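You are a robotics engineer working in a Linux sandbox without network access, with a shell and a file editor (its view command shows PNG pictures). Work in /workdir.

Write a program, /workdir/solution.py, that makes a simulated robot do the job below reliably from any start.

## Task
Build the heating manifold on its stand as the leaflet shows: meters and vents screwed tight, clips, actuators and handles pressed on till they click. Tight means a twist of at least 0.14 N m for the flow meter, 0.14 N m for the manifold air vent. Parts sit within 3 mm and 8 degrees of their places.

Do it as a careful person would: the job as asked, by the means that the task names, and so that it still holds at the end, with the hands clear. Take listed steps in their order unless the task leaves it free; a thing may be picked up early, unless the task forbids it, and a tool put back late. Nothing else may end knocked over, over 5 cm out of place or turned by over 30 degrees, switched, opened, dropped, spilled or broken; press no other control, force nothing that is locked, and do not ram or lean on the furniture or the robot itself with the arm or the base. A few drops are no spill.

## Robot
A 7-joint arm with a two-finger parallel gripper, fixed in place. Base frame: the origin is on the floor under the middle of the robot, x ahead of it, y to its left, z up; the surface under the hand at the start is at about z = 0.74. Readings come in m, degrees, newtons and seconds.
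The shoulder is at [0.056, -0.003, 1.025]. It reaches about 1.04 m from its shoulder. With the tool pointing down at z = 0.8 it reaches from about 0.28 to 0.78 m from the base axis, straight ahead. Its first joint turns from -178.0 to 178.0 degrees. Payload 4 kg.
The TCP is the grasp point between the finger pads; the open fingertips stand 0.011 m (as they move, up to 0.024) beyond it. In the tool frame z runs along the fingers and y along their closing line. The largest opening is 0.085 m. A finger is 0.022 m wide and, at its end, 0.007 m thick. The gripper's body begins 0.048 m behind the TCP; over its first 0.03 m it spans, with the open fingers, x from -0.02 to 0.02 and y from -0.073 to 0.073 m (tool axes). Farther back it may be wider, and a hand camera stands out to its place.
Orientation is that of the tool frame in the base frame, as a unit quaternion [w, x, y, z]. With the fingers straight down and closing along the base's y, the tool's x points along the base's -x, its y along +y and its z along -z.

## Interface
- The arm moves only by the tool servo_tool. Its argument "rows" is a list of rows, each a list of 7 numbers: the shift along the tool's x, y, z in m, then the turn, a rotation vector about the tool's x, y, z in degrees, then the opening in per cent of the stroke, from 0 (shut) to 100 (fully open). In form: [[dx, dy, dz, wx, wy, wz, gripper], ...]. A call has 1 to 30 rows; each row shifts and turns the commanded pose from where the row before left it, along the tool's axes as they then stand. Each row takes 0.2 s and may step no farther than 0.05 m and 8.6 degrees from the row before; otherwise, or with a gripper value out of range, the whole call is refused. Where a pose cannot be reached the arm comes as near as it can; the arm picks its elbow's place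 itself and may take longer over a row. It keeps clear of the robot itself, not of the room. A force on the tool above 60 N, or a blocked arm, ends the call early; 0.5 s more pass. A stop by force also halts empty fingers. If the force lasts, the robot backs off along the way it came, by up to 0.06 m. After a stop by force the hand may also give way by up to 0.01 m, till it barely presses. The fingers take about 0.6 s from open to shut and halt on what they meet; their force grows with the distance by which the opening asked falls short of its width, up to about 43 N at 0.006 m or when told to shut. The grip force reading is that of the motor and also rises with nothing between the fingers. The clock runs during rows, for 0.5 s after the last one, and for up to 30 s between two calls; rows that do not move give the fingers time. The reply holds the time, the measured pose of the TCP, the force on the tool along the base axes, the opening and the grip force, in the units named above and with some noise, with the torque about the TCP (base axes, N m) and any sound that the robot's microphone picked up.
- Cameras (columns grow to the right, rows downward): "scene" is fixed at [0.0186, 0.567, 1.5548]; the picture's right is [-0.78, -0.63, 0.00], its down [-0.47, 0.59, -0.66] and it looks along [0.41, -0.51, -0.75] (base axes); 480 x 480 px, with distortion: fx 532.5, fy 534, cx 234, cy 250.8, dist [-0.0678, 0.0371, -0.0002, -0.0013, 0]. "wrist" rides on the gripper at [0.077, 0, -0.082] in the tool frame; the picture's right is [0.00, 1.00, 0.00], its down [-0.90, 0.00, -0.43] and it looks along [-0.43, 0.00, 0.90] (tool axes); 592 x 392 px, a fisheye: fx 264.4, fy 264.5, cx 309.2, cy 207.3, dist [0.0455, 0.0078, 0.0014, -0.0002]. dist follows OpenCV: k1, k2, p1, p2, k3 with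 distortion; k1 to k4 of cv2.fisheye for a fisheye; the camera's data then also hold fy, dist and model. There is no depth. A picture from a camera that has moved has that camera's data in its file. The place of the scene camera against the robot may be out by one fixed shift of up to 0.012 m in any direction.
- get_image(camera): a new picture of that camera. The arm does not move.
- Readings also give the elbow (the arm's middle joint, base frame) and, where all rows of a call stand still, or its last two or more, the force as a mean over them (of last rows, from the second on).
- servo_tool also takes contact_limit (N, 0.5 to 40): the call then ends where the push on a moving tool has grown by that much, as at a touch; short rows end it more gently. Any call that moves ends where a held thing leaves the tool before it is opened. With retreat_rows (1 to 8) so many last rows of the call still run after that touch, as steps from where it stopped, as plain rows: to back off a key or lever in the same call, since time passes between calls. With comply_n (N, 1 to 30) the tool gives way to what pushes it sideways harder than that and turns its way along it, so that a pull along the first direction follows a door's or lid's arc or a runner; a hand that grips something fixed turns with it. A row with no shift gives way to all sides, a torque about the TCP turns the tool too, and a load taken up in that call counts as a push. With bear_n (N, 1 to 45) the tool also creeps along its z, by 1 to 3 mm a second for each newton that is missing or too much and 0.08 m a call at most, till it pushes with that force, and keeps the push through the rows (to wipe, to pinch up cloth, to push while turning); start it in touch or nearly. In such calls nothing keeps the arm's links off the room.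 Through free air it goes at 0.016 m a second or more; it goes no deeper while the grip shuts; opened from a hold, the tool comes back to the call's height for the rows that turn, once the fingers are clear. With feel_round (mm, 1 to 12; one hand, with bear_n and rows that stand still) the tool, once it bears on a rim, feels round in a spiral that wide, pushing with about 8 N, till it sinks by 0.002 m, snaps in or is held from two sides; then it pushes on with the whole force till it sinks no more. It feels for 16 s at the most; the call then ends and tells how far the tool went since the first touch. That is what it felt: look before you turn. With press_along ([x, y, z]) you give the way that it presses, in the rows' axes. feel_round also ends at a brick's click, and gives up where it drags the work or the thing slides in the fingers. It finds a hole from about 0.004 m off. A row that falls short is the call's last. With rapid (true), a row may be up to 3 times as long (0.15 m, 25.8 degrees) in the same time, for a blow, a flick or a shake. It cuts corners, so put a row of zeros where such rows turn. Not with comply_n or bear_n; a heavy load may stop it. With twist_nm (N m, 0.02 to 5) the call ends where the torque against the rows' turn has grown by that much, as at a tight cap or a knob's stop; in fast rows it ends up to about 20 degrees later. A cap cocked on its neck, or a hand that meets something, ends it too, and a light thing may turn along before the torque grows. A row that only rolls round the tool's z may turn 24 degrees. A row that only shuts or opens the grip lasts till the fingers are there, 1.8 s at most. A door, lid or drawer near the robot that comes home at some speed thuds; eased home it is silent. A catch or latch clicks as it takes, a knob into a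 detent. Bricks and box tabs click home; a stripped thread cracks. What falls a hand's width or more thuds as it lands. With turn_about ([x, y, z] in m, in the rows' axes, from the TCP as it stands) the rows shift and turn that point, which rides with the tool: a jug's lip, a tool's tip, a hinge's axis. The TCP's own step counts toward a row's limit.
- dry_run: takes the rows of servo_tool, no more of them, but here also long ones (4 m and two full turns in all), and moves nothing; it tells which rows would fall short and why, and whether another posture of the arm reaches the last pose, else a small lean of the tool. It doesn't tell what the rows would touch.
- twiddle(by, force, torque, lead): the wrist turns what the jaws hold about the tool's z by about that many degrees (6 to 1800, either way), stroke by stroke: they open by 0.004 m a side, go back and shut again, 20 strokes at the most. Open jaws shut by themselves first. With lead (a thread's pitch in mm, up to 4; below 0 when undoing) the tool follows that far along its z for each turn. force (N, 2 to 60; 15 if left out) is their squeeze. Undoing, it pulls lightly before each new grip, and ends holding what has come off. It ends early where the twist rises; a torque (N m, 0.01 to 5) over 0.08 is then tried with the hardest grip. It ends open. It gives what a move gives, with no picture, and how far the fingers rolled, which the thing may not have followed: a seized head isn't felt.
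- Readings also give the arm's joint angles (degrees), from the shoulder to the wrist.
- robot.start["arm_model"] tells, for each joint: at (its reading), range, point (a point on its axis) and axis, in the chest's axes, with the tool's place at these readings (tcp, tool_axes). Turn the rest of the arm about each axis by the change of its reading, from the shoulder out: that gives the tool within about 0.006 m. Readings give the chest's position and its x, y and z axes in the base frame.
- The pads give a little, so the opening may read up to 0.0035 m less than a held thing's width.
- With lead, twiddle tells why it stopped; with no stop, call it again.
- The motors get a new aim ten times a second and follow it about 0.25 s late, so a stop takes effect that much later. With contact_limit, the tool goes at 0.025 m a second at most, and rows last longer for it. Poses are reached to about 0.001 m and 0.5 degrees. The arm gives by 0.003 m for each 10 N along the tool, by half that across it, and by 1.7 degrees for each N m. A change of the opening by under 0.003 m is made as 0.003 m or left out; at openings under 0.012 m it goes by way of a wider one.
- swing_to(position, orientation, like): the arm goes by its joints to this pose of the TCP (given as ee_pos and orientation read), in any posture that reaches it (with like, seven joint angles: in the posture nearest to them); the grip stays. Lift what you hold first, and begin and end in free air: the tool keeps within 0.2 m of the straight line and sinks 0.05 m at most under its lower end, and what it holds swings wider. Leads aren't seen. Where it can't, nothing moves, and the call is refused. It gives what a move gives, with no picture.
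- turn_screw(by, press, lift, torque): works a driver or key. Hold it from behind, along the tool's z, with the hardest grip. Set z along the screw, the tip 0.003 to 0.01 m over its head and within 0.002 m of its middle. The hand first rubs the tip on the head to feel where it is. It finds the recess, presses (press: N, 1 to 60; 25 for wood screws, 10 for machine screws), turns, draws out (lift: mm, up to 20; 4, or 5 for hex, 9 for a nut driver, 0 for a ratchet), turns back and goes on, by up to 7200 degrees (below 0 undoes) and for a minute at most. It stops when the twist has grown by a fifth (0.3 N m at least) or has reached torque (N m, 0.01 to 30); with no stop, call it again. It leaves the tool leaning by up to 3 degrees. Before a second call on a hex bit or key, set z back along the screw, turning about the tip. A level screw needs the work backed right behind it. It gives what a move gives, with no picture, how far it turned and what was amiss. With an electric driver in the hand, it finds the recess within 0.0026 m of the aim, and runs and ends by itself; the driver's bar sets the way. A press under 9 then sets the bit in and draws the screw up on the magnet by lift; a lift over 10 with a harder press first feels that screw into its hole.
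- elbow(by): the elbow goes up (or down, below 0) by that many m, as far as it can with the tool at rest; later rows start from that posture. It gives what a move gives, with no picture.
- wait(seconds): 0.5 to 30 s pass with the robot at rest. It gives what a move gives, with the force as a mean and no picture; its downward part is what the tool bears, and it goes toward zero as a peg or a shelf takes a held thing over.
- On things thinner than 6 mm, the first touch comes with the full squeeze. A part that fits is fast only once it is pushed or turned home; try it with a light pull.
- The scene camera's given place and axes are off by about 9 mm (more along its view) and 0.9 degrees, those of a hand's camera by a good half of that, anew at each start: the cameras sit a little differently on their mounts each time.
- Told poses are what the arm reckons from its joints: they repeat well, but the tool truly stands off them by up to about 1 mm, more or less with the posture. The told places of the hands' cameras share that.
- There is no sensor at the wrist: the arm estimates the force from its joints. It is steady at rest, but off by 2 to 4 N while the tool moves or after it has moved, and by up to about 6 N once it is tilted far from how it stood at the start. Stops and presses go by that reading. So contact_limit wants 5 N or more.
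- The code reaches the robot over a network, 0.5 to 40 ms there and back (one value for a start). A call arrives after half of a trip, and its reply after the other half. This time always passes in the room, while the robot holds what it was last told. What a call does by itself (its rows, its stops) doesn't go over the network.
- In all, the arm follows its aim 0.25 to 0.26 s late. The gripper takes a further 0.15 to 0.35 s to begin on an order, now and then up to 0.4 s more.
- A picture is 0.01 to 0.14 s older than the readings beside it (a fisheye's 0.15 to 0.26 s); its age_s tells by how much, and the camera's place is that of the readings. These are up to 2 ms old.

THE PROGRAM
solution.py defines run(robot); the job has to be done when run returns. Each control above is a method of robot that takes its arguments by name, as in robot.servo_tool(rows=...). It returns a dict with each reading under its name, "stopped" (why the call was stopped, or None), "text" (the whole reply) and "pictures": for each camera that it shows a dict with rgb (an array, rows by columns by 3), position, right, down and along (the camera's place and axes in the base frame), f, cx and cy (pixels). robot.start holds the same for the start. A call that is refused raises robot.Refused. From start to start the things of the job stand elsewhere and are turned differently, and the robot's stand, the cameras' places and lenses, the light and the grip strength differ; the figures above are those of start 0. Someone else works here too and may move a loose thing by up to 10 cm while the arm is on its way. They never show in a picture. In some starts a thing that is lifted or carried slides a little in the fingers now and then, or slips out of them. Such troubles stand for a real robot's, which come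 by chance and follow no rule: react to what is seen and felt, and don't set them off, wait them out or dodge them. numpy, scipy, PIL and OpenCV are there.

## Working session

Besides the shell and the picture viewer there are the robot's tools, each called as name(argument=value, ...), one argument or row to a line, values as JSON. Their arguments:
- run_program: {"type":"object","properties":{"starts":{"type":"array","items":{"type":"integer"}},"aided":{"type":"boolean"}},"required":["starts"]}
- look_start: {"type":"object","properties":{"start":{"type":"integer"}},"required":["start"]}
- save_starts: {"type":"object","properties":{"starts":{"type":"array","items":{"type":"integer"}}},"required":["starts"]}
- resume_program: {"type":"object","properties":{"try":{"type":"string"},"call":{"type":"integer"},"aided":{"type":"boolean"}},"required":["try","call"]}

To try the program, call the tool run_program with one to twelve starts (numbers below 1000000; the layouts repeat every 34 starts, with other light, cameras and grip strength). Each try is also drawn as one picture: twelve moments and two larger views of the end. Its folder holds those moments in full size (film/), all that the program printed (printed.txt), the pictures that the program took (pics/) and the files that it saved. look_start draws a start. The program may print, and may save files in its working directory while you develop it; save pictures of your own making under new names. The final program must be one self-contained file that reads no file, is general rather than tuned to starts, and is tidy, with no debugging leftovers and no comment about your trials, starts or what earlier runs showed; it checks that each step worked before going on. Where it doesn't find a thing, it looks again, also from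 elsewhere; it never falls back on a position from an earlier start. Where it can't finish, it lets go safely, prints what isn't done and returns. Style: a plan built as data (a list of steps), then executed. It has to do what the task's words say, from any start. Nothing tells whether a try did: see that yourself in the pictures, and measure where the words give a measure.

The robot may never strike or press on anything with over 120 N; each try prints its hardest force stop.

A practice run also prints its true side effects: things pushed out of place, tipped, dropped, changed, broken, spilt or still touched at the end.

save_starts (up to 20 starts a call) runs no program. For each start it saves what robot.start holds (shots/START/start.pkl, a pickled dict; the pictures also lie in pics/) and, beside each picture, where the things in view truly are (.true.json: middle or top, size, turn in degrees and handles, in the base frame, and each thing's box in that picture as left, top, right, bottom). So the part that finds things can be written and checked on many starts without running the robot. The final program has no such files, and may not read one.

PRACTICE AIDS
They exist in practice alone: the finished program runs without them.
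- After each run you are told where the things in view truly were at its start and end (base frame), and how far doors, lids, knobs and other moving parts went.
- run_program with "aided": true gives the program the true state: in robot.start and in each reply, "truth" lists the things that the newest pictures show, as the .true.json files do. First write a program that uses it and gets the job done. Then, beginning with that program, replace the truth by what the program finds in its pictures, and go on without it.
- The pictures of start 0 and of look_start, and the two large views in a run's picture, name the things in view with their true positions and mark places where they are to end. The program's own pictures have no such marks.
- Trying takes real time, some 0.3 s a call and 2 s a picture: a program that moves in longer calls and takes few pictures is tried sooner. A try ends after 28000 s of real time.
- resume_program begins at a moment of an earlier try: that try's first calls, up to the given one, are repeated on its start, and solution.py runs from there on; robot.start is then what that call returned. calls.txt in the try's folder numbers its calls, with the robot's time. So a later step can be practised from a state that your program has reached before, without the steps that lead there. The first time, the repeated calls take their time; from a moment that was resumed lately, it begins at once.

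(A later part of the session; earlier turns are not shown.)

```bash
cd /workdir && grep -v '# DBG$' src/d_arm.py
```

```text
# ---------------------------------------------------------------- the arm's postures

SHOULDER, UPPER_ARM, FOREARM, WRIST_TO_TCP = np.array([0.06, 0, 1.0248]), 0.4208, 0.3144, 0.3095
JOINT_LOW, JOINT_HIGH = np.array([[-175, -126, -175, 6, -175, -117, -175], [175, 126, 175, 145, 175, 117, 175]])
FLANGE = np.diag([-1.0, -1, 1])
MAST = np.array([-0.11, 0.14])
DOWN = turn(X, 180)


def spun(axis, radians):
    K, a = np.cross(np.eye(3), axis), np.asarray(radians)[..., None, None]
    return np.eye(3) + np.sin(a) * K + (1 - np.cos(a)) * (K @ K)


def tool_and_forearm(joints):
    """Tool poses, and points along the forearm, for an array of joint angles."""
    q = np.radians(joints).T
    upper = spun(Z, q[0]) @ spun(Y, q[1])
    fore = upper @ spun(Z, -q[2]) @ spun(Y, q[3])
    hand = fore @ spun(Z, -q[4]) @ spun(Y, q[5]) @ spun(Z, -q[6]) @ FLANGE
    forearm = (SHOULDER + UPPER_ARM * upper[:, :, 2])[:, None] + np.linspace(0, FOREARM, 8)[:, None] * fore[:, None, :, 2]
    T = np.tile(np.eye(4), (len(joints), 1, 1))
    T[:, :3, :3], T[:, :3, 3] = hand, forearm[:, -1] + WRIST_TO_TCP * hand[:, :, 2]
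    return T, forearm


def clear_of_mast(forearm):
    return np.linalg.norm(forearm[..., :2] - MAST, axis=-1).min(-1) > 0.172


def postures(tools):
    """Joint angles that reach each tool pose, one set per place of the elbow, and how awkward each is (inf: no)."""
    swivel, shoulder, wrist = np.array(list(itertools.product(range(-45, 46, 15), (1, -1), (1, -1)))).T
    to = (tools[:, :3, 3] - WRIST_TO_TCP * tools[:, :3, 2] - SHOULDER)[:, None]
    d, u = np.linalg.norm(to, axis=-1), unit(to)
    up = unit(Z - u * u[..., 2:])
    lift = np.arccos(((UPPER_ARM ** 2 + d * d - FOREARM ** 2) / (2 * UPPER_ARM * d)).clip(-1, 1))[..., None]
    s = np.radians(swivel)[:, None]
    e = u * np.cos(lift) + np.sin(lift) * (up * np.cos(s) + np.cross(u, up) * np.sin(s))
    q1, q2 = np.arctan2(shoulder * e[..., 1], shoulder * e[..., 0]), shoulder * np.arccos(e[..., 2].clip(-1, 1))
    upper = spun(Z, q1) @ spun(Y, q2)
    f = np.einsum("nkji,nkj->nki", upper, to - e * UPPER_ARM)
    q3 = -np.arctan2(f[..., 1], f[..., 0])
    q4 = np.arccos(((d * d - UPPER_ARM ** 2 - FOREARM ** 2) / (2 * UPPER_ARM * FOREARM)).clip(-1, 1)) + 0 * q3
    M = (upper @ spun(Z, -q3) @ spun(Y, q4)).swapaxes(-1, -2) @ (tools[:, None, :3, :3] @ FLANGE)
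    q5, q6 = -np.arctan2(wrist * M[..., 1, 2], wrist * M[..., 0, 2]), wrist * np.arccos(M[..., 2, 2].clip(-1, 1))
    q = np.degrees(np.stack([q1, q2, q3, q4, q5, q6, -np.arctan2(wrist * M[..., 2, 1], -wrist * M[..., 2, 0])], -1))
    room = np.minimum(q - JOINT_LOW, JOINT_HIGH - q).min(-1)
    cost = np.abs(swivel) / 45 + np.abs(q[..., 2]) / 120 + (np.abs(q[..., 4]) / 130) ** 2 + 2 * ramp(-room, -22, -4) ** 2
    forearm = SHOULDER + np.linspace(e * UPPER_ARM, to, 5, axis=-2)
    return q, np.where((room > 4) & (e[..., 0] > -0.15) & clear_of_mast(forearm), cost, np.inf)


def plumb_postures(tools, rise):
    """The best posture at each tool pose that also serves for a straight move up by rise, and its awkwardness."""
    (q, low), (above, high) = postures(tools), postures(shift(z=rise) @ tools)
    cost = np.where(np.abs(above - q).max(-1) < 60, np.maximum(low, high), np.inf)
    best = np.arange(len(tools)), cost.argmin(1)
    return q[best], cost[best]


def nearest_posture(tool, joints):
    q, cost = (a[0] for a in postures(tool[None]))
    cost = cost + np.abs(q - joints).sum(1) / 40
    return q[cost.argmin()] if np.isfinite(cost.min()) else None


# ---------------------------------------------------------------- the hand and what is in its way

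STROKE = 0.085
HOVER = 0.05                            # how far over a thing the fingers open and shut


def fingertip(width):
    """How far the fingertips stand beyond the TCP."""
    return float(np.interp(width, [0, 0.021, 0.042, 0.06, 0.085], [0.024, 0.0235, 0.0215, 0.018, 0.011]))


@functools.lru_cache(None)
def finger_shapes(width_mm):
    """The fingers and the links behind them."""
    h, tip, wide = width_mm / 2, fingertip(width_mm * MM) / MM, 61 + 12 * width_mm / 85
    finger = [(h, tip), (h + 7, tip), (h + 13.5, tip - 12), (h + 13.5, tip - 42), (h, tip - 42)]
    link = [(h + 2, tip - 39), (h + 16, tip - 39), (h + 32, tip - 48), (wide, -62), (wide, -85), (4, -85), (4, -55)]
    link = cv2.convexHull(np.float32(link))[:, 0]
    return [Shape([Solid("vague", np.array(side) * (k, 1), -half, half, "x") for k in (1, -1)])
            for side, half in ((finger, 11), (link, 19.5))]


@functools.lru_cache(None)
def hand_in_view(width_mm):
    """All that the hand may hide from its camera."""
    h, tip = width_mm / 2, fingertip(width_mm * MM) / MM
    pads = [box("vague", 13, (k * (h - 1), k * (h + 13)), (tip - 45, tip + 1)) for k in (1, -1)]
    return [*finger_shapes(width_mm), Shape(pads + [box("vague", 21, 44, (-90, -44))])]


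HAND_BODY = Shape([box("vague", 21, 42, (-100, -48)), rod("vague", 80, -140, -85, sides=12),
                   rod("vague", 96, -350, -140, sides=12), box("vague", (-55, -30), 19, (-122, -82)),
                   box("vague", (30, 100), 16, (-116, -80)), box("vague", (35, 82), 48, (-167, -138))])


@functools.lru_cache(None)
def hand_points(narrow_mm, wide_mm):
    """Points on the fingers and on the rest of the hand, as it opens from one width to the other."""
    (fingers, links), (open_fingers, open_links) = finger_shapes(narrow_mm), finger_shapes(wide_mm)
    return (np.vstack([fingers.skin(4), open_fingers.skin(4)]),
            np.vstack([links.skin(12), open_links.skin(6), HAND_BODY.skin(14)]))


def lowest_of_hand(tools, width):
    """For each tool pose, the height of the hand's lowest point."""
    corners = np.vstack([shape.corners for shape in (*finger_shapes(round(width / MM)), HAND_BODY)])
    return (tools[:, 2, :3] @ corners.T).min(1) + tools[:, 2, 3]


class Terrain:
    """The height of the highest thing over each spot of the bench, and the tool poses at which something went wrong."""
    CELL, CORNER, SIZE = 0.002, np.array([-0.2, -1.1]), (750, 1100)

    def __init__(self, bodies, mishaps=(), height=lambda bottom, top: top):
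        self.heights, self.swollen = np.full(self.SIZE, BENCH, np.float32), {}
        self.bodies, self.mishaps = bodies, mishaps
        for shape, T in bodies:
            for solid in shape.solids:
                cells = self.cells(apply(T, solid.corners))
                (i0, j0), (i1, j1) = np.min(cells, 1), np.max(cells, 1) + 1
                xy = np.stack(np.mgrid[i0:i1, j0:j1], -1) * self.CELL + self.CORNER
                n = solid.normals @ T[:3, :3].T
                z = (solid.offsets + n @ T[:3, 3] + 0.5 * MM - xy @ n[:, :2].T) / np.where(abs(n[:, 2]) < 1e-6, 1e-6, n[:, 2])
                upper = n[:, 2] > -1e-6
                bottom, top, patch = z[..., ~upper].max(-1), z[..., upper].min(-1), self.heights[i0:i1, j0:j1]
                np.maximum(patch, np.where(top >= bottom, height(bottom, top), 0), out=patch)

    def cells(self, points):
        return tuple(((points[..., k] - self.CORNER[k]) / self.CELL + 0.5).astype(int).clip(0, self.SIZE[k] - 1) for k in (0, 1))

    def under(self, points, margin_mm=0):
        """The greatest height within a margin of each point."""
        if margin_mm not in self.swollen:
            n = int(margin_mm * MM / self.CELL) * 2 + 1
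            tenths = np.int16(self.heights / (0.1 * MM) + 0.5)
            self.swollen[margin_mm] = cv2.dilate(tenths, cv2.getStructuringElement(cv2.MORPH_ELLIPSE, (n, n)))
        return self.swollen[margin_mm][self.cells(points)] * np.float32(0.1 * MM)

    def over(self, points, margin_mm):
        return points[..., 2] - self.under(points, margin_mm)

    def gap(self, tools, points, margin_mm):
        """For each tool pose, how far points that ride with it stay above all things within a margin."""
        placed = points.astype(np.float32) @ np.float32(tools[:, :3, :3]).swapaxes(1, 2) + np.float32(tools[:, None, :3, 3])
        return self.over(placed, margin_mm).min(1)

    def room_for_hand(self, tools, narrow=0, wide=0):
        """The numbers of the tool poses in which the hand touches nothing as it opens from one width to the other."""
        (fingers, body), k = hand_points(round(narrow / MM), round(wide / MM)), np.arange(len(tools))
        for points, least in ((fingers[::25], 1.2), (body[::25], 3), (fingers, 1.2), (body, 3)):
            k = k[self.gap(tools[k], points, 2) > least * MM]
        return k

    def arm_clear(self, joints):
        forearm = tool_and_forearm(joints)[1]
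        return ((forearm[..., 2] - self.under(forearm, 60)).min(1) > 0.06) & clear_of_mast(forearm)

    def strain(self, tools, narrow, wide, rise=0.06):
        """How tight and awkward it is to lower the hand to each pose (inf: it can't be done), and its joint angles."""
        fingers, body = hand_points(round(narrow / MM), round(wide / MM))
        cost, joints = np.full(len(tools), np.inf), np.zeros((len(tools), 7))
        k = self.room_for_hand(tools, narrow, wide)
        between = np.array(list(itertools.product((-0.011, 0, 0.011), np.linspace(-wide / 2, wide / 2, 15), [fingertip(0)])))
        k = k[self.gap(shift(z=HOVER) @ tools[k], between, 4) > 3 * MM]
        if len(k):
            joints[k], cost[k] = plumb_postures(tools[k], rise)
            k = k[np.isfinite(cost[k])]
        if len(k):
            cost[k] += np.where(self.arm_clear(joints[k]), 0, np.inf)
            high, round_about = tools[k].copy(), self.under(tools[k, :3, 3], 60)
            high[:, 2, 3] = np.maximum(high[:, 2, 3], np.maximum(BENCH + 0.18, round_about + 0.07))
            cost[k] += np.where(round_about > BENCH + 0.08, 4, 2) * np.isinf(postures(high)[1].min(1))
            for points, margin, least, weight in ((body[::3], 4, 4, 2), (body[::3], 8, 7, 1.5), (body[::3], 14, 14, 0.5),
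                                                  (fingers, 4, 1, 1.5), (fingers, 8, 1, 0.5)):
                cost[k] += weight * (self.gap(tools[k], points, margin) < least * MM)
        for tool in self.mishaps:
            cost += (np.abs(tools - tool)[:, :2] * (1, 1, 1, 12) < 0.35).all((1, 2))
        return cost, joints


class Hollows(Terrain):
    """A terrain in which the room beneath what overhangs counts as free."""
    LOW, MIRROR = BENCH + 0.015, 2 * BENCH + 0.5

    def __init__(self, terrain):
        self.top = terrain
        self.ground = Terrain(terrain.bodies, height=lambda bottom, top: top * (bottom < self.LOW))
        self.roof = Terrain(terrain.bodies, height=lambda bottom, top: (self.MIRROR - bottom) * (bottom >= self.LOW))

    def over(self, points, margin_mm):
        top, ground, roof = (layer.under(points, margin_mm) for layer in (self.top, self.ground, self.roof))
        z = points[..., 2]
        return np.maximum(z - top, np.minimum(z - ground, self.MIRROR - roof - z))


# ---------------------------------------------------------------- moving

NO_LOAD = np.zeros((0, 3))


class Setback(Exception):
    """Something did not go as planned; the step is tried anew from what the cameras then show."""


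TROUBLES = Setback, ValueError, IndexError, cv2.error       # also a sum that does not work out is a setback


class Arm:
    def __init__(self, robot):
        self.robot, self.heard, self.popped, self.load = robot, "", False, NO_LOAD
        self.read(robot.start)
        self.aim, self.bound_for, self.opening = self.tool, self.tool, self.width

    def read(self, reply):
        w, x, y, z = reply["orientation"]
        self.tool = pose(reply["ee_pos"], Rotation.from_quat([x, y, z, w]).as_matrix())
        self.joints, self.force = np.array(reply["joint angles"]), np.array(reply["contact_force"])
        self.width, self.squeeze = reply["gripper_width"], reply["gripper_force"]
        sounds = "".join(line for line in reply["text"].split("\n") if line.startswith("heard"))
        self.heard, self.popped = self.heard + sounds, self.popped or "pop" in sounds
        return reply

    def order(self, control, **arguments):
        try:
            return self.read(control(**arguments))
        except self.robot.Refused as refusal:
            raise Setback(str(refusal)) from None

    def rows(self, steps, **options):
        grip = float(np.clip(self.opening / STROKE * 100, 0, 100))
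        return self.order(self.robot.servo_tool, rows=[[*map(float, step), grip] for step in steps], **options)

    def hold(self, count=2, **options):
        return self.rows([np.zeros(6)] * count, **options)

    def jaws(self, opening):
        self.opening = opening
        self.hold(2)

    def move(self, goal, step=0.03, **options):
        """Straight to a pose. Returns why it was stopped, or None."""
        way = goal[:3, 3] - self.aim[:3, 3]
        spin = Rotation.from_matrix(self.aim[:3, :3].T @ goal[:3, :3]).as_rotvec()
        n = int(np.clip(max(np.linalg.norm(way) / step, np.degrees(np.linalg.norm(spin)) / 6) + 1, 1, 29))
        axes = self.aim[:3, :3] @ Rotation.from_rotvec(np.outer(np.arange(n), spin / n)).as_matrix()
        steps = [np.r_[way / n @ R, np.degrees(spin / n)] for R in axes]
        stopped = self.rows(steps + [np.zeros(6)], **options)["stopped"]
        astray = np.linalg.norm(self.tool[:3, 3] - goal[:3, 3]) > 3 * MM
        self.aim = self.tool if stopped or astray else goal
        if "left the tool" in (stopped or ""):
            raise Setback(stopped)
        return stopped

    def rise(self, height, step=0.015):
        goal = shift(z=height) @ self.tool
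        self.move(shift(z=height) @ self.aim, step)
        if goal[2, 3] - self.tool[2, 3] > 4 * MM:
            self.move(goal, step)

    def settle(self, goal):
        """To a nearby pose in free air, as exactly as the joints' steps allow."""
        self.move(goal, 0.01)
        for _ in range(5):
            miss = goal[:3, 3] - self.tool[:3, 3]
            if np.linalg.norm(miss[:2]) < 0.35 * MM and abs(miss[2]) < MM:
                return
            if np.linalg.norm(miss) > 4 * MM:
                raise Setback("the hand does not get to its place")
            self.move(pose(0.7 * miss) @ self.aim)

    def lower(self, depth, force=7):
        """Straight down till it touches, by depth at the most. Returns whether it touched."""
        return bool(self.move(shift(z=-depth) @ self.aim, 0.003, contact_limit=force))

    def swing(self, goal, joints, splits=2):
        """By the joints to a pose; a long way, or one that is refused, is taken in halves."""
        if np.abs(joints - self.joints).max() < 170:
            x, y, z, w = Rotation.from_matrix(goal[:3, :3]).as_quat()
            with contextlib.suppress(self.robot.Refused):
                reply = self.read(self.robot.swing_to(position=goal[:3, 3].tolist(), orientation=[w, x, y, z], like=joints.tolist()))
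                self.aim = self.tool if reply["stopped"] else goal
                if reply["stopped"]:
                    raise Setback(reply["stopped"])
                return
        if not splits:
            raise Setback("the arm can't swing there")
        middle = (self.joints + joints) / 2
        self.swing(tool_and_forearm(middle[None])[0][0], middle, splits - 1)
        self.swing(goal, joints, splits - 1)

    def swing_clear(self, terrain, start, end, snug):
        """Whether the joints may go straight from start to end; snug (0 to 2) allows less room near both ends."""
        joints = np.linspace(start, end, int(np.abs(end - start).max() / (1 if snug else 2.5)) + 3)
        tools = tool_and_forearm(joints)[0]
        p = tools[:, :3, 3]
        chord = unit(p[-1] - p[0])
        if p[:, 2].min() < min(p[0, 2], p[-1, 2]) - 0.04 or np.linalg.norm(np.cross(p - p[0], chord), axis=1).max() > 0.17:
            return False
        fingers, body = hand_points(round(self.width / MM), round(self.width / MM))
        points = np.vstack([fingers[::12], body[::5], self.load])
        away = np.minimum(np.linalg.norm(p - p[0], axis=1), np.linalg.norm(p - p[-1], axis=1))
        level = np.minimum(snug, (away < 0.07) * 1 + (away < 0.04))
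        return terrain.arm_clear(joints)[level < 2].all() and all((terrain.gap(tools[level == i], points, margin) > least * MM).all()
                                                                  for i, (margin, least) in enumerate(((24, 18), (8, 10), (2, 3))))

    def way(self, terrain, start, end, snug, splits=2):
        """The postures by which the joints may go from start to end, or none; split where the tool would dip or swing wide."""
        if self.swing_clear(terrain, start, end, snug):
            return [end]
        middle = (start + end) / 2
        first, tool, last = tool_and_forearm(np.array([start, middle, end]))[0]
        bulge = (tool - (first + last) / 2)[:3, 3]
        if snug == 2 and splits and bulge[2] > -0.005 and np.linalg.norm(bulge) > 0.15:
            stop = middle
        else:
            stop = nearest_posture(shift(z=0.01 - bulge[2]) @ tool, middle) if splits and bulge[2] < -0.005 else None
        if stop is None or np.abs(stop - middle).max() > 40:
            return []
        there = self.way(terrain, start, stop, snug, splits - 1)
        onward = there and self.way(terrain, stop, end, snug, splits - 1)
        return onward and there + onward

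    def ladder(self, terrain, tool, joints):
        """Costs, poses and postures at which a swing may begin or end: over a pose, or aslant where the reach ends."""
        rungs, inward = [(0, tool, joints)], unit((SHOULDER - tool[:3, 3]) * (1, 1, 0))
        for way in (Z, Z + inward, Z - inward):
            last = joints
            for height in np.arange(1, 8 if way is Z else 5) * 0.04:
                q = nearest_posture(pose(way * height) @ tool, last)
                if q is None or np.abs(q - last).max() > 50 or way is not Z and not self.swing_clear(terrain, last, q, 1):
                    break
                rungs.append((height * np.linalg.norm(way), pose(way * height) @ tool, last := q))
            if len(rungs) > 5:
                break
        return rungs

    def beyond(self, rungs):
        """Postures higher than a ladder goes, with the tool turned outward so that the wrist need not bend so far."""
        _, top, joints = max(rungs, key=lambda rung: rung[1][2, 3])
        for lift, tilt in ((0.06, 12), (0.12, 24)) if top[2, 3] < BENCH + 0.25 else ():
            tool = pose(top[:3, 3] + Z * lift) @ turn(np.cross(top[:3, 3] - SHOULDER, Z), tilt) @ pose(axes=top[:3, :3])
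            if (q := nearest_posture(tool, joints)) is not None:
                yield q

    def route(self, terrain, goal, joints):
        """The lowest free way to a pose: where to rise to, the postures to swing through, and where that ends."""
        starts, ends = self.ladder(terrain, self.tool, self.joints), self.ladder(terrain, goal, joints)
        here, there = (heading(T[:3, 3] - WRIST_TO_TCP * T[:3, 2] - SHOULDER) for T in (self.tool, goal))
        stops = [np.array([here + s * (there - here), *posture, self.joints[6] + s * (joints[6] - self.joints[6])])
                 for posture in ((25, 0, 95, 0, 60), (35, 0, 65, 0, 80), (12, 0, 85, 0, 83)) for s in (0.5, 1, 0)]
        stops += [*self.beyond(starts), *self.beyond(ends)]
        for snug in range(3):
            for (_, up, start), (_, down, end) in sorted(itertools.product(starts, ends), key=lambda pair: (
                    pair[0][0] + pair[1][0] + 2 * max(pair[0][1][2, 3], pair[1][1][2, 3]))):
                if way := self.way(terrain, start, end, snug):
                    return up, way, down
            out = [(cost, up, way) for q in stops for cost, up, start in starts if (way := self.way(terrain, start, q, snug))]
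            back = [(cost, down, [q] + way) for q in stops for cost, down, end in ends if (way := self.way(terrain, q, end, snug))]
            for (_, up, first), (_, down, last) in sorted(itertools.product(out, back), key=lambda pair: (
                    pair[0][0] + pair[1][0] + np.abs(pair[0][2][-1] - pair[1][2][0]).sum() / 200)):
                if self.swing_clear(terrain, first[-1], last[0], snug):
                    return up, first + last[first[-1] is last[0]:], down
        raise Setback("no free way for the arm")

    def travel(self, terrain, goal, joints):
        """Up as far as needed, across by the joints, and down."""
        self.bound_for, joints = goal, nearest_posture(goal, joints)
        if joints is None:
            raise Setback("a place is out of reach")
        for _ in range(5):
            up, way, down = self.route(terrain, goal, joints)
            if up is self.tool:
                break
            self.move(pose((up - self.tool)[:3, 3]) @ self.aim, 0.025)
        else:
            raise Setback("the hand does not get high enough")
        for q in way[:-1]:
            self.swing(tool_and_forearm(q[None])[0][0], q)
        self.swing(down, way[-1])
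        if down is not goal and (stopped := self.move(goal, 0.02)):
            raise Setback(stopped)
```

```bash
cd /workdir && grep -v '# DBG$' src/g_scene.py; grep -v '# DBG$' src/e_plan.py
```

```text
# ---------------------------------------------------------------- keeping track of the bench

SIGHT = unit((-0.2, 0, 1))
UNSURVEYED = Shape([box("vague", (0, 1200), 1000, (0, 130))]), shift(z=BENCH)
BEYOND_BENCH = Shape([box("vague", 750, (390, 500), (0, 900))] + [box("vague", (x, 1.1 * x), (-200, 500), (0, 900)) for x in (-700, 700)])


def grid_on(T, x, y):
    return apply(T, np.stack(np.meshgrid(np.arange(*x, 0.004), np.arange(*y, 0.004), [0], indexing="ij"), -1)[:, :, 0])


def viewpoints(place, distance, terrain, joints, earlier, rolls):
    """Tool poses and joint angles for a clear look at a place, unlike the earlier views (also in roll), the best first."""
    tools = pose(place) @ ATTITUDES @ pose(-SIGHT * distance - CAMERA[:3, 3])
    q, cost = postures(tools)
    cost = cost + np.abs(q - joints).sum(-1) / 250
    q, cost = q[np.arange(len(q)), cost.argmin(1)], cost.min(1)
    back = -tools[:, :3, :3] @ SIGHT
    line = place + Z * 0.01 + back[:, None] * np.linspace(0.04, distance, 40)[:, None]
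    cost += 6 * (1 - back[:, 2]) + sum(2 * (line[..., 2] < terrain.under(line, margin)).any(1) for margin in (2, 14))
    for view in earlier:
        to = view.eye - place
        cost += 4 * np.exp((back @ unit(to) - 1) / 0.1) * (np.linalg.norm(to) < distance * 1.4)
        cost += rolls * np.exp((tools[:, :3, 0] @ view.tool[:3, 0] - 1) / 0.4)
    k = np.argsort(cost)[:np.isfinite(cost).sum()]
    fingers, body = hand_points(0, 0)
    if len(k):
        k = k[(terrain.gap(tools[k], np.vstack([fingers[::12], body[::5]]), 24) > 0.025) & terrain.arm_clear(q[k])]
    return zip(tools[k[:3]], q[k[:3]])


class Scene:
    """What lies where, as far as the hand's camera has shown."""

    def __init__(self, arm):
        self.arm, self.mount, self.stand = arm, CAMERA, None
        self.things, self.unknown, self.terrains = [], [UNSURVEYED], {}
        self.mishaps = []                   # tool poses at which something went wrong
        self.misses, self.phantoms = [], []
        self.enough = {}                    # how sure a find must be, for kinds that have been hard to find

    def all(self, kind):
        return [thing for thing in self.things if thing.kind is kind]

    def missing(self):
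        return [kind for kind in (*BARS.values(), *FITTINGS, *SMALL_PARTS) if len(self.all(kind)) < kind.count]

    def bodies(self, *without):
        return [thing.body for thing in self.things if thing not in without]

    def terrain(self, *without):
        bodies = self.bodies(*without) + self.unknown
        key = tuple((shape, T.tobytes()) for shape, T in bodies)
        if key not in self.terrains:
            self.terrains = {**dict(list(self.terrains.items())[-2:]), key: Terrain(bodies, self.mishaps)}
        return self.terrains[key]

    def forget(self, thing):
        self.things = [other for other in self.things if other is not thing]

    def missed(self, thing):
        """The fingers have closed on nothing. The second time at one place, what shows there is taken for a phantom."""
        if any(overlap(thing, other) for other in self.misses):
            self.forget(thing)
            self.phantoms.append(thing)
        self.misses.append(Thing(thing.kind, thing.T))

    def view(self):
        self.arm.read(self.arm.robot.wait(seconds=0.5))
        picture = self.arm.robot.get_image(camera="wrist")["pictures"]["wrist"]
        return View(picture, self.arm.tool[:3, 3], self.arm.width, self.mount)

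    def study(self, view):
        return Study(view, self.bodies(), self.stand and self.stand.T)

    def look_at(self, place, distance, earlier=(), rolls=0):
        """Take the empty hand to where it sees a place well. Returns a list of one view, or of none."""
        if self.arm.opening:
            self.arm.jaws(0)
        terrain = self.terrain()
        for farther in (1, 1.25, 1.55):
            for tool, joints in viewpoints(place, distance * farther, terrain, self.arm.joints, earlier, rolls):
                with contextlib.suppress(Setback):
                    self.arm.travel(terrain, tool, joints)
                    return [self.view()]
        return []

    def look_round(self, place, distance, count, earlier=(), rolls=0):
        views = []
        for _ in range(count):
            views += self.look_at(place, distance, [*earlier, *views], rolls)
        return views

    def find_stand(self):
        """Sweep the bench for the stand. Returns the views taken."""
        views, grid = [], grid_on(shift(z=BENCH), (0.1, 0.76), (-0.66, 0.66))
        for reach, azimuths in ((0.46, (0, -24, -48, 24, 48)), (0.58, (72, 36, 0, -36, -72)), (0.4, (-84, -12, 12, 84))):
            for azimuth in azimuths:
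                views += self.look_at(apply(turn(Z, azimuth), (reach, 0, BENCH)) + SHOULDER * X, 0.37)
            studies = [Study(view, []) for view in views]
            found = find(STAND, 3, studies, grid, Terrain([]), [])
            for thing in [thing for thing in found if thing.sure > GONE and np.linalg.norm((thing.centre - SHOULDER)[:2]) < 0.75][:2]:
                if close := self.prove_stand(thing, studies):
                    return views + close
        raise Setback("the stand is not found")

    def prove_stand(self, found, studies):
        """Learn from close views of the stand how the camera sits on the hand. Returns them, or none if it is not the stand."""
        T = found.T if found.T[:3, 1] @ (found.centre - SHOULDER) > 0 else found.T @ turn(Z, 180)
        self.stand = Thing(STAND, T, loose=False)
        self.things = [self.stand, Thing(LEAFLET_ROOM, T @ at(10, 180), loose=False)]
        near = [study.view for study in clearest(studies, STAND.shape, self.stand.centre, 3)]
        self.mount, _ = calibrate([self.stand], near, self.mount)
        close = self.look_round(self.stand.centre, 0.25, 6, rolls=3)
        self.mount, support = calibrate([self.stand], near + close, self.mount)
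        if support < 0.3:
            self.mount, self.stand, self.things, close = CAMERA, None, [], []
        for study in studies:
            study.view.set_mount(self.mount)
        return close

    def bench_grid(self):
        return grid_on(self.stand.T, (-0.62, 0.62), (-0.28, 0.34))

    def over_bench(self, place):
        x, y, _ = apply(inverse(self.stand.T), place)
        return abs(x) < 0.66 and -0.29 < y < 0.4

    def sweep(self):
        """Views of the whole bench."""
        views = []
        for y, xs in ((-0.17, (-0.44, -0.22, 0, 0.22, 0.44)), (0.12, (0.44, 0.22, 0, -0.22, -0.44))):
            for x in xs:
                views += self.look_at(apply(self.stand.T, (x, y, 0)), 0.31)
        return views

    def survey(self):
        """Find the stand, the leaflet and all that lies about."""
        studies, (room,) = [self.study(view) for view in self.find_stand() + self.sweep()], self.all(LEAFLET_ROOM)
        found = find(LEAFLET, 1, studies, self.bench_grid(), Terrain([]), self.bodies(room))
        if found and found[0].sure > SURE:
            room.T = found[0].T
        self.take_stock(studies, self.bench_grid(), 3)

    def find_missing(self, studies, grid):
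        """Add the things that are found. Returns what calls for a closer look."""
        doubts = []
        for kind in self.missing():
            count = kind.count - len(self.all(kind))
            beneath = [thing.body for thing in self.things if kind.grips and (
                thing.kind in (STAND, *FITTINGS) or not thing.loose and grid[0, 0, 2] > BENCH + 0.03)]
            sockets = [thing.T @ place for thing in self.things for place in SOCKETS.get((kind, thing.kind), ())]
            found = find(kind, count, studies, grid, Terrain(beneath), self.bodies(), sockets, self.over_bench)
            taken = self.phantoms + [thing for thing in self.things if thing.kind is kind or thing.kind.grips and thing.loose]
            found = [thing for thing in found if self.over_bench(thing.centre) and not any(overlap(thing, other) for other in taken)]
            good = [thing for thing in found[:count] if thing.sure > self.enough.get(kind, SURE)]
            self.things += good
            doubts += [thing for thing in good if thing.sure < PLAIN and kind.grips]
            doubts += [thing for thing in found[len(good):count + 1] if thing.sure > (0.08 if len(good) < count else SURE)]
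        return doubts

    def take_stock(self, studies, grid, rounds):
        """Find what is missing, with closer looks at what is in doubt."""
        for left in range(rounds, 0, -1):
            doubts = self.find_missing(studies, grid)
            self.unknown = [(BEYOND_BENCH, self.stand.T)]
            if not doubts or left == 1:
                return
            for thing in sorted(doubts, key=lambda thing: heading(thing.centre - SHOULDER)):
                distance = 0.17 + thing.kind.shape.radius
                studies = studies + [self.study(view) for view in self.look_at(thing.centre, distance, [s.view for s in studies])]
            for thing in doubts:
                self.forget(thing)

    def rejudged(self, thing, studies, afresh=False):
        """The thing as the studies show it. With afresh, a pose that they leave in doubt is also searched for anew."""
        bodies = self.bodies(thing)
        studies = [study.expecting(bodies) for study in studies]
        now = either_way(thing.kind, thing.T, studies, bodies)
        if afresh and GONE < now.sure < (1 if thing.kind in SMALL_PARTS else PLAIN) and thing.on_bench:
            ground = Terrain([other.body for other in self.things if other.kind in (STAND, *FITTINGS)])
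            T = search(thing.kind, np.r_[thing.centre[:2], BENCH], studies, ground)
            return max(now, either_way(thing.kind, T, studies, bodies), key=lambda found: found.sure - 0.1 * (found is not now))
        return now

    def recheck(self, studies, place, wanted=None):
        """Refit the loose things round a place, and forget those that are gone. Returns whether all are still there."""
        count = len(self.things)
        near = [thing for thing in self.things if thing.loose and np.linalg.norm(thing.centre - place) < 0.13 + thing.kind.shape.radius]
        for thing in sorted(near, key=lambda thing: -thing.kind.shape.radius):
            now = self.rejudged(thing, studies, thing is wanted)
            if now.sure < 0.75 * self.enough.get(thing.kind, SURE) if thing is wanted else now.sure < GONE and now.seen > 0.7 * len(studies):
                self.forget(thing)
            elif thing is wanted or now.sure > PLAIN and now.seen > 1.4:
                thing.T = now.T
        return len(self.things) == count

    def examine(self, place, wanted=None, size=0.03):
        """Look at a place from two sides, and bring the knowledge of it up to date."""
        studies = [self.study(view) for view in self.look_round(place, 0.16 + size, 2)]
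        complete = self.recheck(studies, place, wanted)
        grid = grid_on(shift(*place[:2], BENCH), (-0.2, 0.2), (-0.2, 0.2))
        self.take_stock(studies, grid, 1 if complete and wanted else 3)

    def search_bench(self):
        """Look over the whole bench anew for what is missing or has been moved."""
        studies = [self.study(view) for view in self.sweep()]
        for thing in [thing for thing in self.things if thing.loose]:
            if self.rejudged(thing, studies).sure < SURE:
                self.forget(thing)
        self.take_stock(studies, self.bench_grid(), 3)

    def search_manifold(self, kind, seats):
        """Look for a part that may have fallen onto one of its seats, onto the stand's board or onto a bar."""
        views, count = [], len(self.all(kind))
        for x in (-0.08, 0.08):
            views += self.look_round(apply(self.stand.T, (x, 0, 0.05)), 0.24, 3, views)
        studies = [self.study(view) for view in views]
        seated = max((self.rejudged(seat, studies) for seat in seats if seat.kind is kind), key=lambda thing: thing.sure, default=None)
        if seated and seated.sure > SURE and not any(overlap(seated, thing) for thing in self.phantoms + self.all(kind)):
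            self.things.append(seated)
        bars = [thing for thing in self.things if thing.kind in BARS.values() and not thing.loose]
        for grid in [grid_on(self.stand.T, (-0.3, 0.3), (-0.28, 0.25))] + [
                grid_on(bar.T @ at(z=20), (-0.18, 0.17), (-0.04, 0.04)) for bar in bars]:
            if len(self.all(kind)) == count:
                self.take_stock(studies, grid, 3)

    def search_for(self, kind, place, seats):
        """Look for a part that has fallen at a place, in ever wider rounds."""
        count = len(self.all(kind))
        searches = [lambda: self.examine(place, size=0.1), lambda: self.search_manifold(kind, seats), self.search_bench]
        for i in (1, 0, 2) if np.linalg.norm((place - self.stand.centre)[:2]) < 0.2 else (0, 2, 1):
            if len(self.all(kind)) == count:
                searches[i]()

    def measure_manifold(self):
        """Fit the stand, the bars and the camera's place on the hand together, on close views from all round. Returns these."""
        parts, views = [thing for thing in self.things if not thing.loose and thing.kind in (STAND, *BARS.values())], []
        for x in (-0.09, 0.09):
            views += self.look_round(apply(self.stand.T, (x, 0, 0.11)), 0.18, 3, views, rolls=3)
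        self.mount, support = calibrate(parts, views, self.mount)
        return views

    def refitted(self, base, view, load):
        """The pose of what a load is about to be set on, as it shows from the hand's present posture."""
        bodies = self.bodies(base) + [(load.thing.kind.shape, view.tool @ load.H)]
        T, support = fit(*base.body, [view], (0.5, 0.5, 0, 0, 0, 0.1), hiding(bodies), (5, 3))
        return T if support > 0.25 else base.T


# ---------------------------------------------------------------- choosing grasps and places

MOST_LEAN = 58
PLAY = 6 * MM
SHOVE_OPENINGS = 0, 0.036, 0.05, 0.064, 0.078
ATTITUDES, POKES = (np.array([turn(Z, way) @ turn(Y, lean) @ turn(Z, roll - way) @ DOWN for lean in leans
                              for way in np.arange(0, 360, step if lean else 360) for roll in range(0, 360, 30)])
                    for leans, step in (((0, 18, 36), 45), ((0, 12, 24, 36, 47, 57), 22.5)))


@dataclass
class Grasp:
    """The tool's pose in the part's frame, the part's width there, and how the hand gets to it where the part lies."""
    G: np.ndarray
    width: float
    cost: float
    opening: float = 0.0
    joints: np.ndarray = None


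@dataclass
class Move:
    """A grasp, and the pose to which the part is taken with it."""
    grasp: Grasp
    T: np.ndarray
    joints: np.ndarray
    cost: float


@dataclass
class Shove:
    """Where the hand comes down and in which posture, where it slides to get at a part, its opening, and the part's way."""
    first: np.ndarray
    joints: np.ndarray
    at_part: np.ndarray
    opening: float
    way: np.ndarray
    cost: float


@functools.lru_cache(None)
def grasp_table(kind):
    """All grasps that the part's own shape allows: tool poses, widths, costs and a number shared by those much alike."""
    rows, room = [], 0 if kind in SMALL_PARTS else 2.2
    for rank, (axis, point, width) in enumerate(kind.grips):
        side = X if axis is Z else np.cross(axis, -Z)
        fingers, links = finger_shapes(round(width + 3 + 2 * room))
        skin, tip = kind.shape.skin(4), fingertip(width * MM) / MM
        for pitch, roll in itertools.product(range(0, 360, 5), (0, 180)):
            attitude = at(*point) @ pose(axes=np.c_[side, axis, np.cross(side, axis)]) @ turn(Y, pitch) @ turn(Z, roll)
            for depth, offset in itertools.product((3, 5, 8, 12), (0, -3, 3, -6, 6)):
                G = attitude @ at(offset, 0, depth - tip)
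                inside = apply(inverse(G), skin)
                if inside[:, 2].min() > -0.04 and fingers.outside(inside).min() > room * MM and links.outside(inside).min() > 0:
                    cost = 0.15 * rank + 3 / min(depth, 11 - abs(offset)) + 0.03 * abs(offset) - 0.01 * depth
                    rows.append((G, width * MM, cost, hash((pitch, roll, width, pitch == 0 and point[2] - depth)) % 10 ** 12))
    G, width, cost, attitude = (np.array(column) for column in zip(*rows))
    n = max(kind.spins // 2, 1)
    return ((spins_of(kind, np.eye(4))[:n, None] @ G).reshape(-1, 4, 4), np.tile(width, n), np.tile(cost, n),
            (attitude * n + np.arange(n)[:, None]).ravel().astype(int))


def lean_of(axes):
    """The angle between the tool's z and straight down, for an array of poses."""
    return np.degrees(np.arccos(-axes[..., 2, 2].clip(-1, 1)))


def grasps(thing, terrain, rest=np.eye(4), lean=MOST_LEAN, most=16):
    """The best ways to pick a thing up that let the hand lean by lean at most once the thing is turned to a rest."""
    G, width, cost, attitude = grasp_table(thing.kind)
    k = np.nonzero(-G[:, :3, 2] @ rest[2, :3] > np.cos(np.radians(lean + 1)))[0]
    floor = apply(rest, thing.kind.shape.corners)[:, 2].min() + 1.3 * MM
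    for w in set(width):
        k = k[(width[k] != w) | (lowest_of_hand(rest @ G[k], w) > floor)]
    tools, after = thing.T @ G[k], rest @ G[k]
    cost = cost[k] + (lean_of(tools) / 80) ** 2 + (lean_of(after) / 80) ** 2 + 2 * np.abs(tools[:, 2, 1]) + 2 * np.abs(after[:, 2, 1])
    order = np.argsort(cost)
    order = order[(lean_of(tools[order]) < MOST_LEAN) & (np.abs(tools[order, 2, 1]) < 0.55)]
    found = {}
    for batch in np.array_split(order, len(order) // 800 + 1):
        for w, play in itertools.product(set(width[k[batch]]), (PLAY, PLAY * 0.6)):
            some = np.array([i for i in batch[width[k[batch]] == w] if attitude[k[i]] not in found], int)
            strain, joints = terrain.strain(tools[some], w, w + 2 * play)
            for j in np.argsort(strain + cost[some])[:np.isfinite(strain).sum()]:
                i = some[j]
                found.setdefault(attitude[k[i]], Grasp(G[k[i]], w, cost[i] + strain[j] + (play < PLAY), w + 2 * play, joints[j]))
        if len(found) >= 2 * most:
            break
    return sorted(found.values(), key=lambda grasp: grasp.cost)[:most]


def moves(picks, goals, costs, terrain):
    """The ways to take the part to one of the goal poses with one of the grasps, the best first."""
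    found = []
    for grasp in picks:
        tools = goals @ grasp.G
        k = np.nonzero((lean_of(tools) < MOST_LEAN) & (np.abs(tools[:, 2, 1]) < 0.55))[0]
        strain, joints = terrain.strain(tools[k], grasp.width, grasp.width + PLAY * 1.4)
        total = grasp.cost + strain + costs[k] + np.abs(joints - grasp.joints).sum(1) / 600
        found += [Move(grasp, goals[k[i]], joints[i], total[i]) for i in np.nonzero(np.isfinite(total))[0]]
    return sorted(found, key=lambda move: move.cost)


def spins_of(kind, T):
    return np.array([T @ turn(Z, 360 * k / kind.spins) for k in range(kind.spins)])


def levelled(kind, T):
    """The same pose of a round part, but named so that its x is level; a ring's z points up."""
    if kind is RING and T[2, 2] < -0.5:
        T = T @ pose(kind.shape.centre) @ UPSIDE_DOWN @ pose(-kind.shape.centre)
    return T @ turn(Z, -heading((T[2, 1], T[2, 0]))) if kind.spins > 2 and abs(T[2, 2]) < 0.8 else T


def free_spots(stand, terrain):
    """Bare places on the bench, beside the stand and in easy reach, and how unhandy each is."""
    grid = np.array(list(itertools.product(np.arange(-0.48, 0.49, 0.04), np.arange(-0.16, 0.17, 0.04), [0])))
    spots = apply(stand, grid[np.abs(grid[:, 0]) > 0.22])
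    reach = np.linalg.norm((spots - SHOULDER)[:, :2], axis=1)
    cost = (np.abs(reach - 0.52) / 0.14) ** 2 + (terrain.under(spots, 60) > BENCH + MM)
    good = (terrain.under(spots, 44) < BENCH + MM) & (reach < 0.7)
    return spots[good], cost[good]


def move_to_seat(thing, seat, terrain):
    picks = grasps(thing, terrain, lean=0, most=40) if thing.kind.stands else grasps(thing, terrain)
    goals = spins_of(thing.kind, seat)
    return next(iter(moves(picks, goals, np.zeros(len(goals)), terrain)), None)


def move_to_bench(thing, picks, rest, stand, terrain, will_do=lambda thing: True):
    """The best move with one of the grasps to a free spot, in a rest, from which the thing will do."""
    spots, costs = free_spots(stand, terrain)
    costs = costs + 2 * np.linalg.norm(spots - thing.centre, axis=1)
    yaws, tried = range(0, 360, 30), []
    for batch in np.array_split(np.argsort(costs), len(spots) // 12 + 1) if picks else ():
        goals = np.array([thing.kind.resting(rest, spot, yaw) for spot in spots[batch] for yaw in yaws]).reshape(-1, 4, 4)
        for move in moves(picks, goals, np.repeat(costs[batch], len(yaws)), terrain):
            if terrain.gap(move.T[None], thing.kind.shape.skin(10), 14)[0] < -2 * MM:
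                continue
            if not any(np.abs(move.T[:3, :3] - T[:3, :3]).max() < 0.1 and np.abs(move.T - T)[:3, 3].max() < 0.07 for T in tried):
                if will_do(Thing(thing.kind, move.T)):
                    return move
                tried.append(move.T)
                if len(tried) > 30:
                    return None
    return None


def move_aside(thing, stand, later, picks=None, terrain=None):
    """A move to a spot that is free in a later terrain, with given grasps or with those that the present one allows."""
    moves_by_rest = (move_to_bench(thing, picks or grasps(thing, terrain, rest), rest, stand, later) for rest in thing.kind.rests)
    return next(filter(None, moves_by_rest), None)


def move_toward_seat(thing, seat, stand, terrain):
    """A move that leaves the thing where one move fewer takes it to its seat: stood upright, or laid more handily."""
    def move(what, rest, will_do):
        return move_to_bench(what, grasps(what, terrain, rest), rest, stand, terrain, will_do)

    first, *others = thing.kind.rests
    if thing.kind.stands and not move(thing, first, bool):
        handier = others[:np.argmin([abs(thing.T[2, 2] - rest[2, 2]) for rest in others])]
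        ways = [(rest, lambda there: move(there, first, bool)) for rest in others] + [(rest, bool) for rest in handier]
        return next(filter(None, (move(thing, *way) for way in ways)), None)
    return move(thing, first, lambda there: move_to_seat(there, seat, terrain))


def slid(tools, ways):
    tools = tools.copy()
    tools[:, :3, 3] += ways
    return tools


def free_slides(tools, ways, opening, hollows):
    """The numbers of the tool poses from which the hand may slide, each along its way."""
    k = np.arange(len(tools))
    for share in (1, 0.5, 0.25, 0.75, 0.125, 0.375, 0.625, 0.875):
        k = k[hollows.room_for_hand(slid(tools[k], ways[k] * share), opening, opening)]
    return k


class Shover:
    """Finds how to slide a thing over the bench, pushed by the shut fingertips or pinched in any way between them."""

    def __init__(self, thing, terrain, whole):
        self.thing, self.beside, self.whole = thing, Hollows(terrain), Hollows(whole)
        self.points = apply(thing.T, thing.kind.shape.skin(4))
        tips = shift(*thing.centre[:2]) @ POKES @ shift(z=-fingertip(0))
        tips[:, 2, 3] += self.points[:, 2].min() + 3 * MM - lowest_of_hand(tips, 0)
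        self.tips = tips[np.isfinite(postures(tips)[1].min(1))]

    def behind(self, way):
        """Tool poses with the shut fingertips behind the thing or in its hollow, their ways, and their costs."""
        to, ahead, aside, found = self.points - self.thing.centre, unit(way), np.cross(unit(way), Z), []
        for off, back in itertools.product((0, -0.008, 0.008), np.arange(-0.07, 0.02, 0.006)):
            along = (to @ ahead - back)[np.abs(to @ aside - off) < 0.008]
            gap = along[along > -7 * MM].min(initial=1)
            if 8 * MM < gap < 36 * MM:
                tools = slid(self.tips, aside * off + ahead * back)
                cost = np.abs(tools[:, :3, 0] @ ahead) + 2 * np.maximum(-tools[:, :3, 2] @ ahead, 0) + 50 * gap + 150 * abs(off)
                found.append((tools, np.tile(way + ahead * (gap - 6 * MM), (len(tools), 1)), cost))
        return map(np.concatenate, zip(*found))

    def around(self, way):
        """As behind, with the thing between the fingers."""
        level = self.tips[np.abs(self.tips[:, 2, 1]) < 0.2]
        offs = np.array(list(itertools.product((0, -7, 7, -14, 14), (0, -5, 5)))) * MM
        tools = np.concatenate([slid(level, level[:, :3, :2] @ off * (1, 1, 0)) for off in offs])
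        return tools, np.tile(way, (len(tools), 1)), 1.5 + 100 * np.abs(offs).sum(1).repeat(len(level))

    def best(self, way, opening):
        """The best shove along a way with an opening of the fingers, or None."""
        tools, ways, costs = self.around(way) if opening else self.behind(way)
        costs, body = costs + lean_of(tools) / 30, hand_points(round(opening / MM), round(opening / MM))[1]
        order = np.argsort(costs)
        order = order[(self.beside.top if opening else self.beside).gap(slid(tools, ways)[order], body[::25], 2) > 3 * MM]
        for batch in np.array_split(order, len(order) // 300 + 1):
            batch = batch[self.whole.room_for_hand(tools[batch], opening, opening)]
            batch = batch[free_slides(tools[batch], ways[batch], opening, self.beside)]
            if opening:
                batch = batch[np.isfinite(self.beside.top.strain(slid(tools[batch], ways[batch]), opening, opening)[0])]
            for entry in (0, 0.02, 0.04, 0.07):
                out = -unit(tools[batch, :3, 2] * (1, 1, 0) + 1e-9) * entry
                k = self.whole.top.room_for_hand(slid(tools[batch], out), opening, opening)
                k = k[free_slides(tools[batch[k]], out[k], opening, self.whole)] if entry else k
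                firsts, k = slid(tools[batch[k]], out[k]), batch[k]
                cost, joints = self.whole.top.strain(firsts, opening, opening)
                for stop in (tools[k], slid(tools[k], ways[k])):
                    q, awkward = postures(stop)
                    cost += np.where(np.abs(q - joints[:, None]).max(-1) < 45, awkward, np.inf).min(1, initial=np.inf) / 2
                    cost += 2 * (self.beside.gap(stop, body[::3], 6) < 6 * MM)
                cost += costs[k] + 40 * entry
                if np.isfinite(cost).any():
                    i = cost.argmin()
                    return Shove(firsts[i], joints[i], tools[k[i]], opening, way, cost[i])
        return None

    def toward_room(self, stand):
        """The shortest shove to, or toward, where the thing can be picked up. If need be, it may glance off a low edge."""
        thing, terrain = self.thing, self.beside.top
        core = self.points - unit((self.points - thing.centre) * (1, 1, 0)) * 2.5 * MM
        core = core[self.beside.over(core, 2) > -2.5 * MM]
        y = apply(inverse(stand), thing.centre)[1]
        front, back = min(-0.22, y - MM), max(0.36, y + MM)
        lengths = (0.02, 0.04, 0.07, 0.1, 0.15, 0.22, 0.3) if len(core) and len(self.tips) else ()
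        for edge, length in itertools.product((2.5 * MM, 12.5 * MM), lengths):
            found = []
            for direction in range(0, 360, 30):
                way = apply(turn(Z, direction), stand[:3, 0] * length)
                path = np.array([pose(way * share) for share in np.linspace(0.05, 1, 20)])
                there = Thing(thing.kind, path[-1] @ thing.T)
                x, y, _ = apply(inverse(stand), there.centre)
                if abs(x) < 0.58 and front < y < back and self.beside.gap(path, core, 0).min() > -edge:
                    picks = grasps(there, terrain, there.T, most=4)
                    shoves = (self.best(unit(way) * min(length, 0.1 if opening else 0.07), opening) for opening in SHOVE_OPENINGS)
                    if len(picks) == 4 and (shove := next(filter(None, shoves), None)):
                        found.append((shove.cost + picks[-1].cost, shove))
            if found:
                return min(found, key=lambda pair: pair[0])[1]
        return None
```

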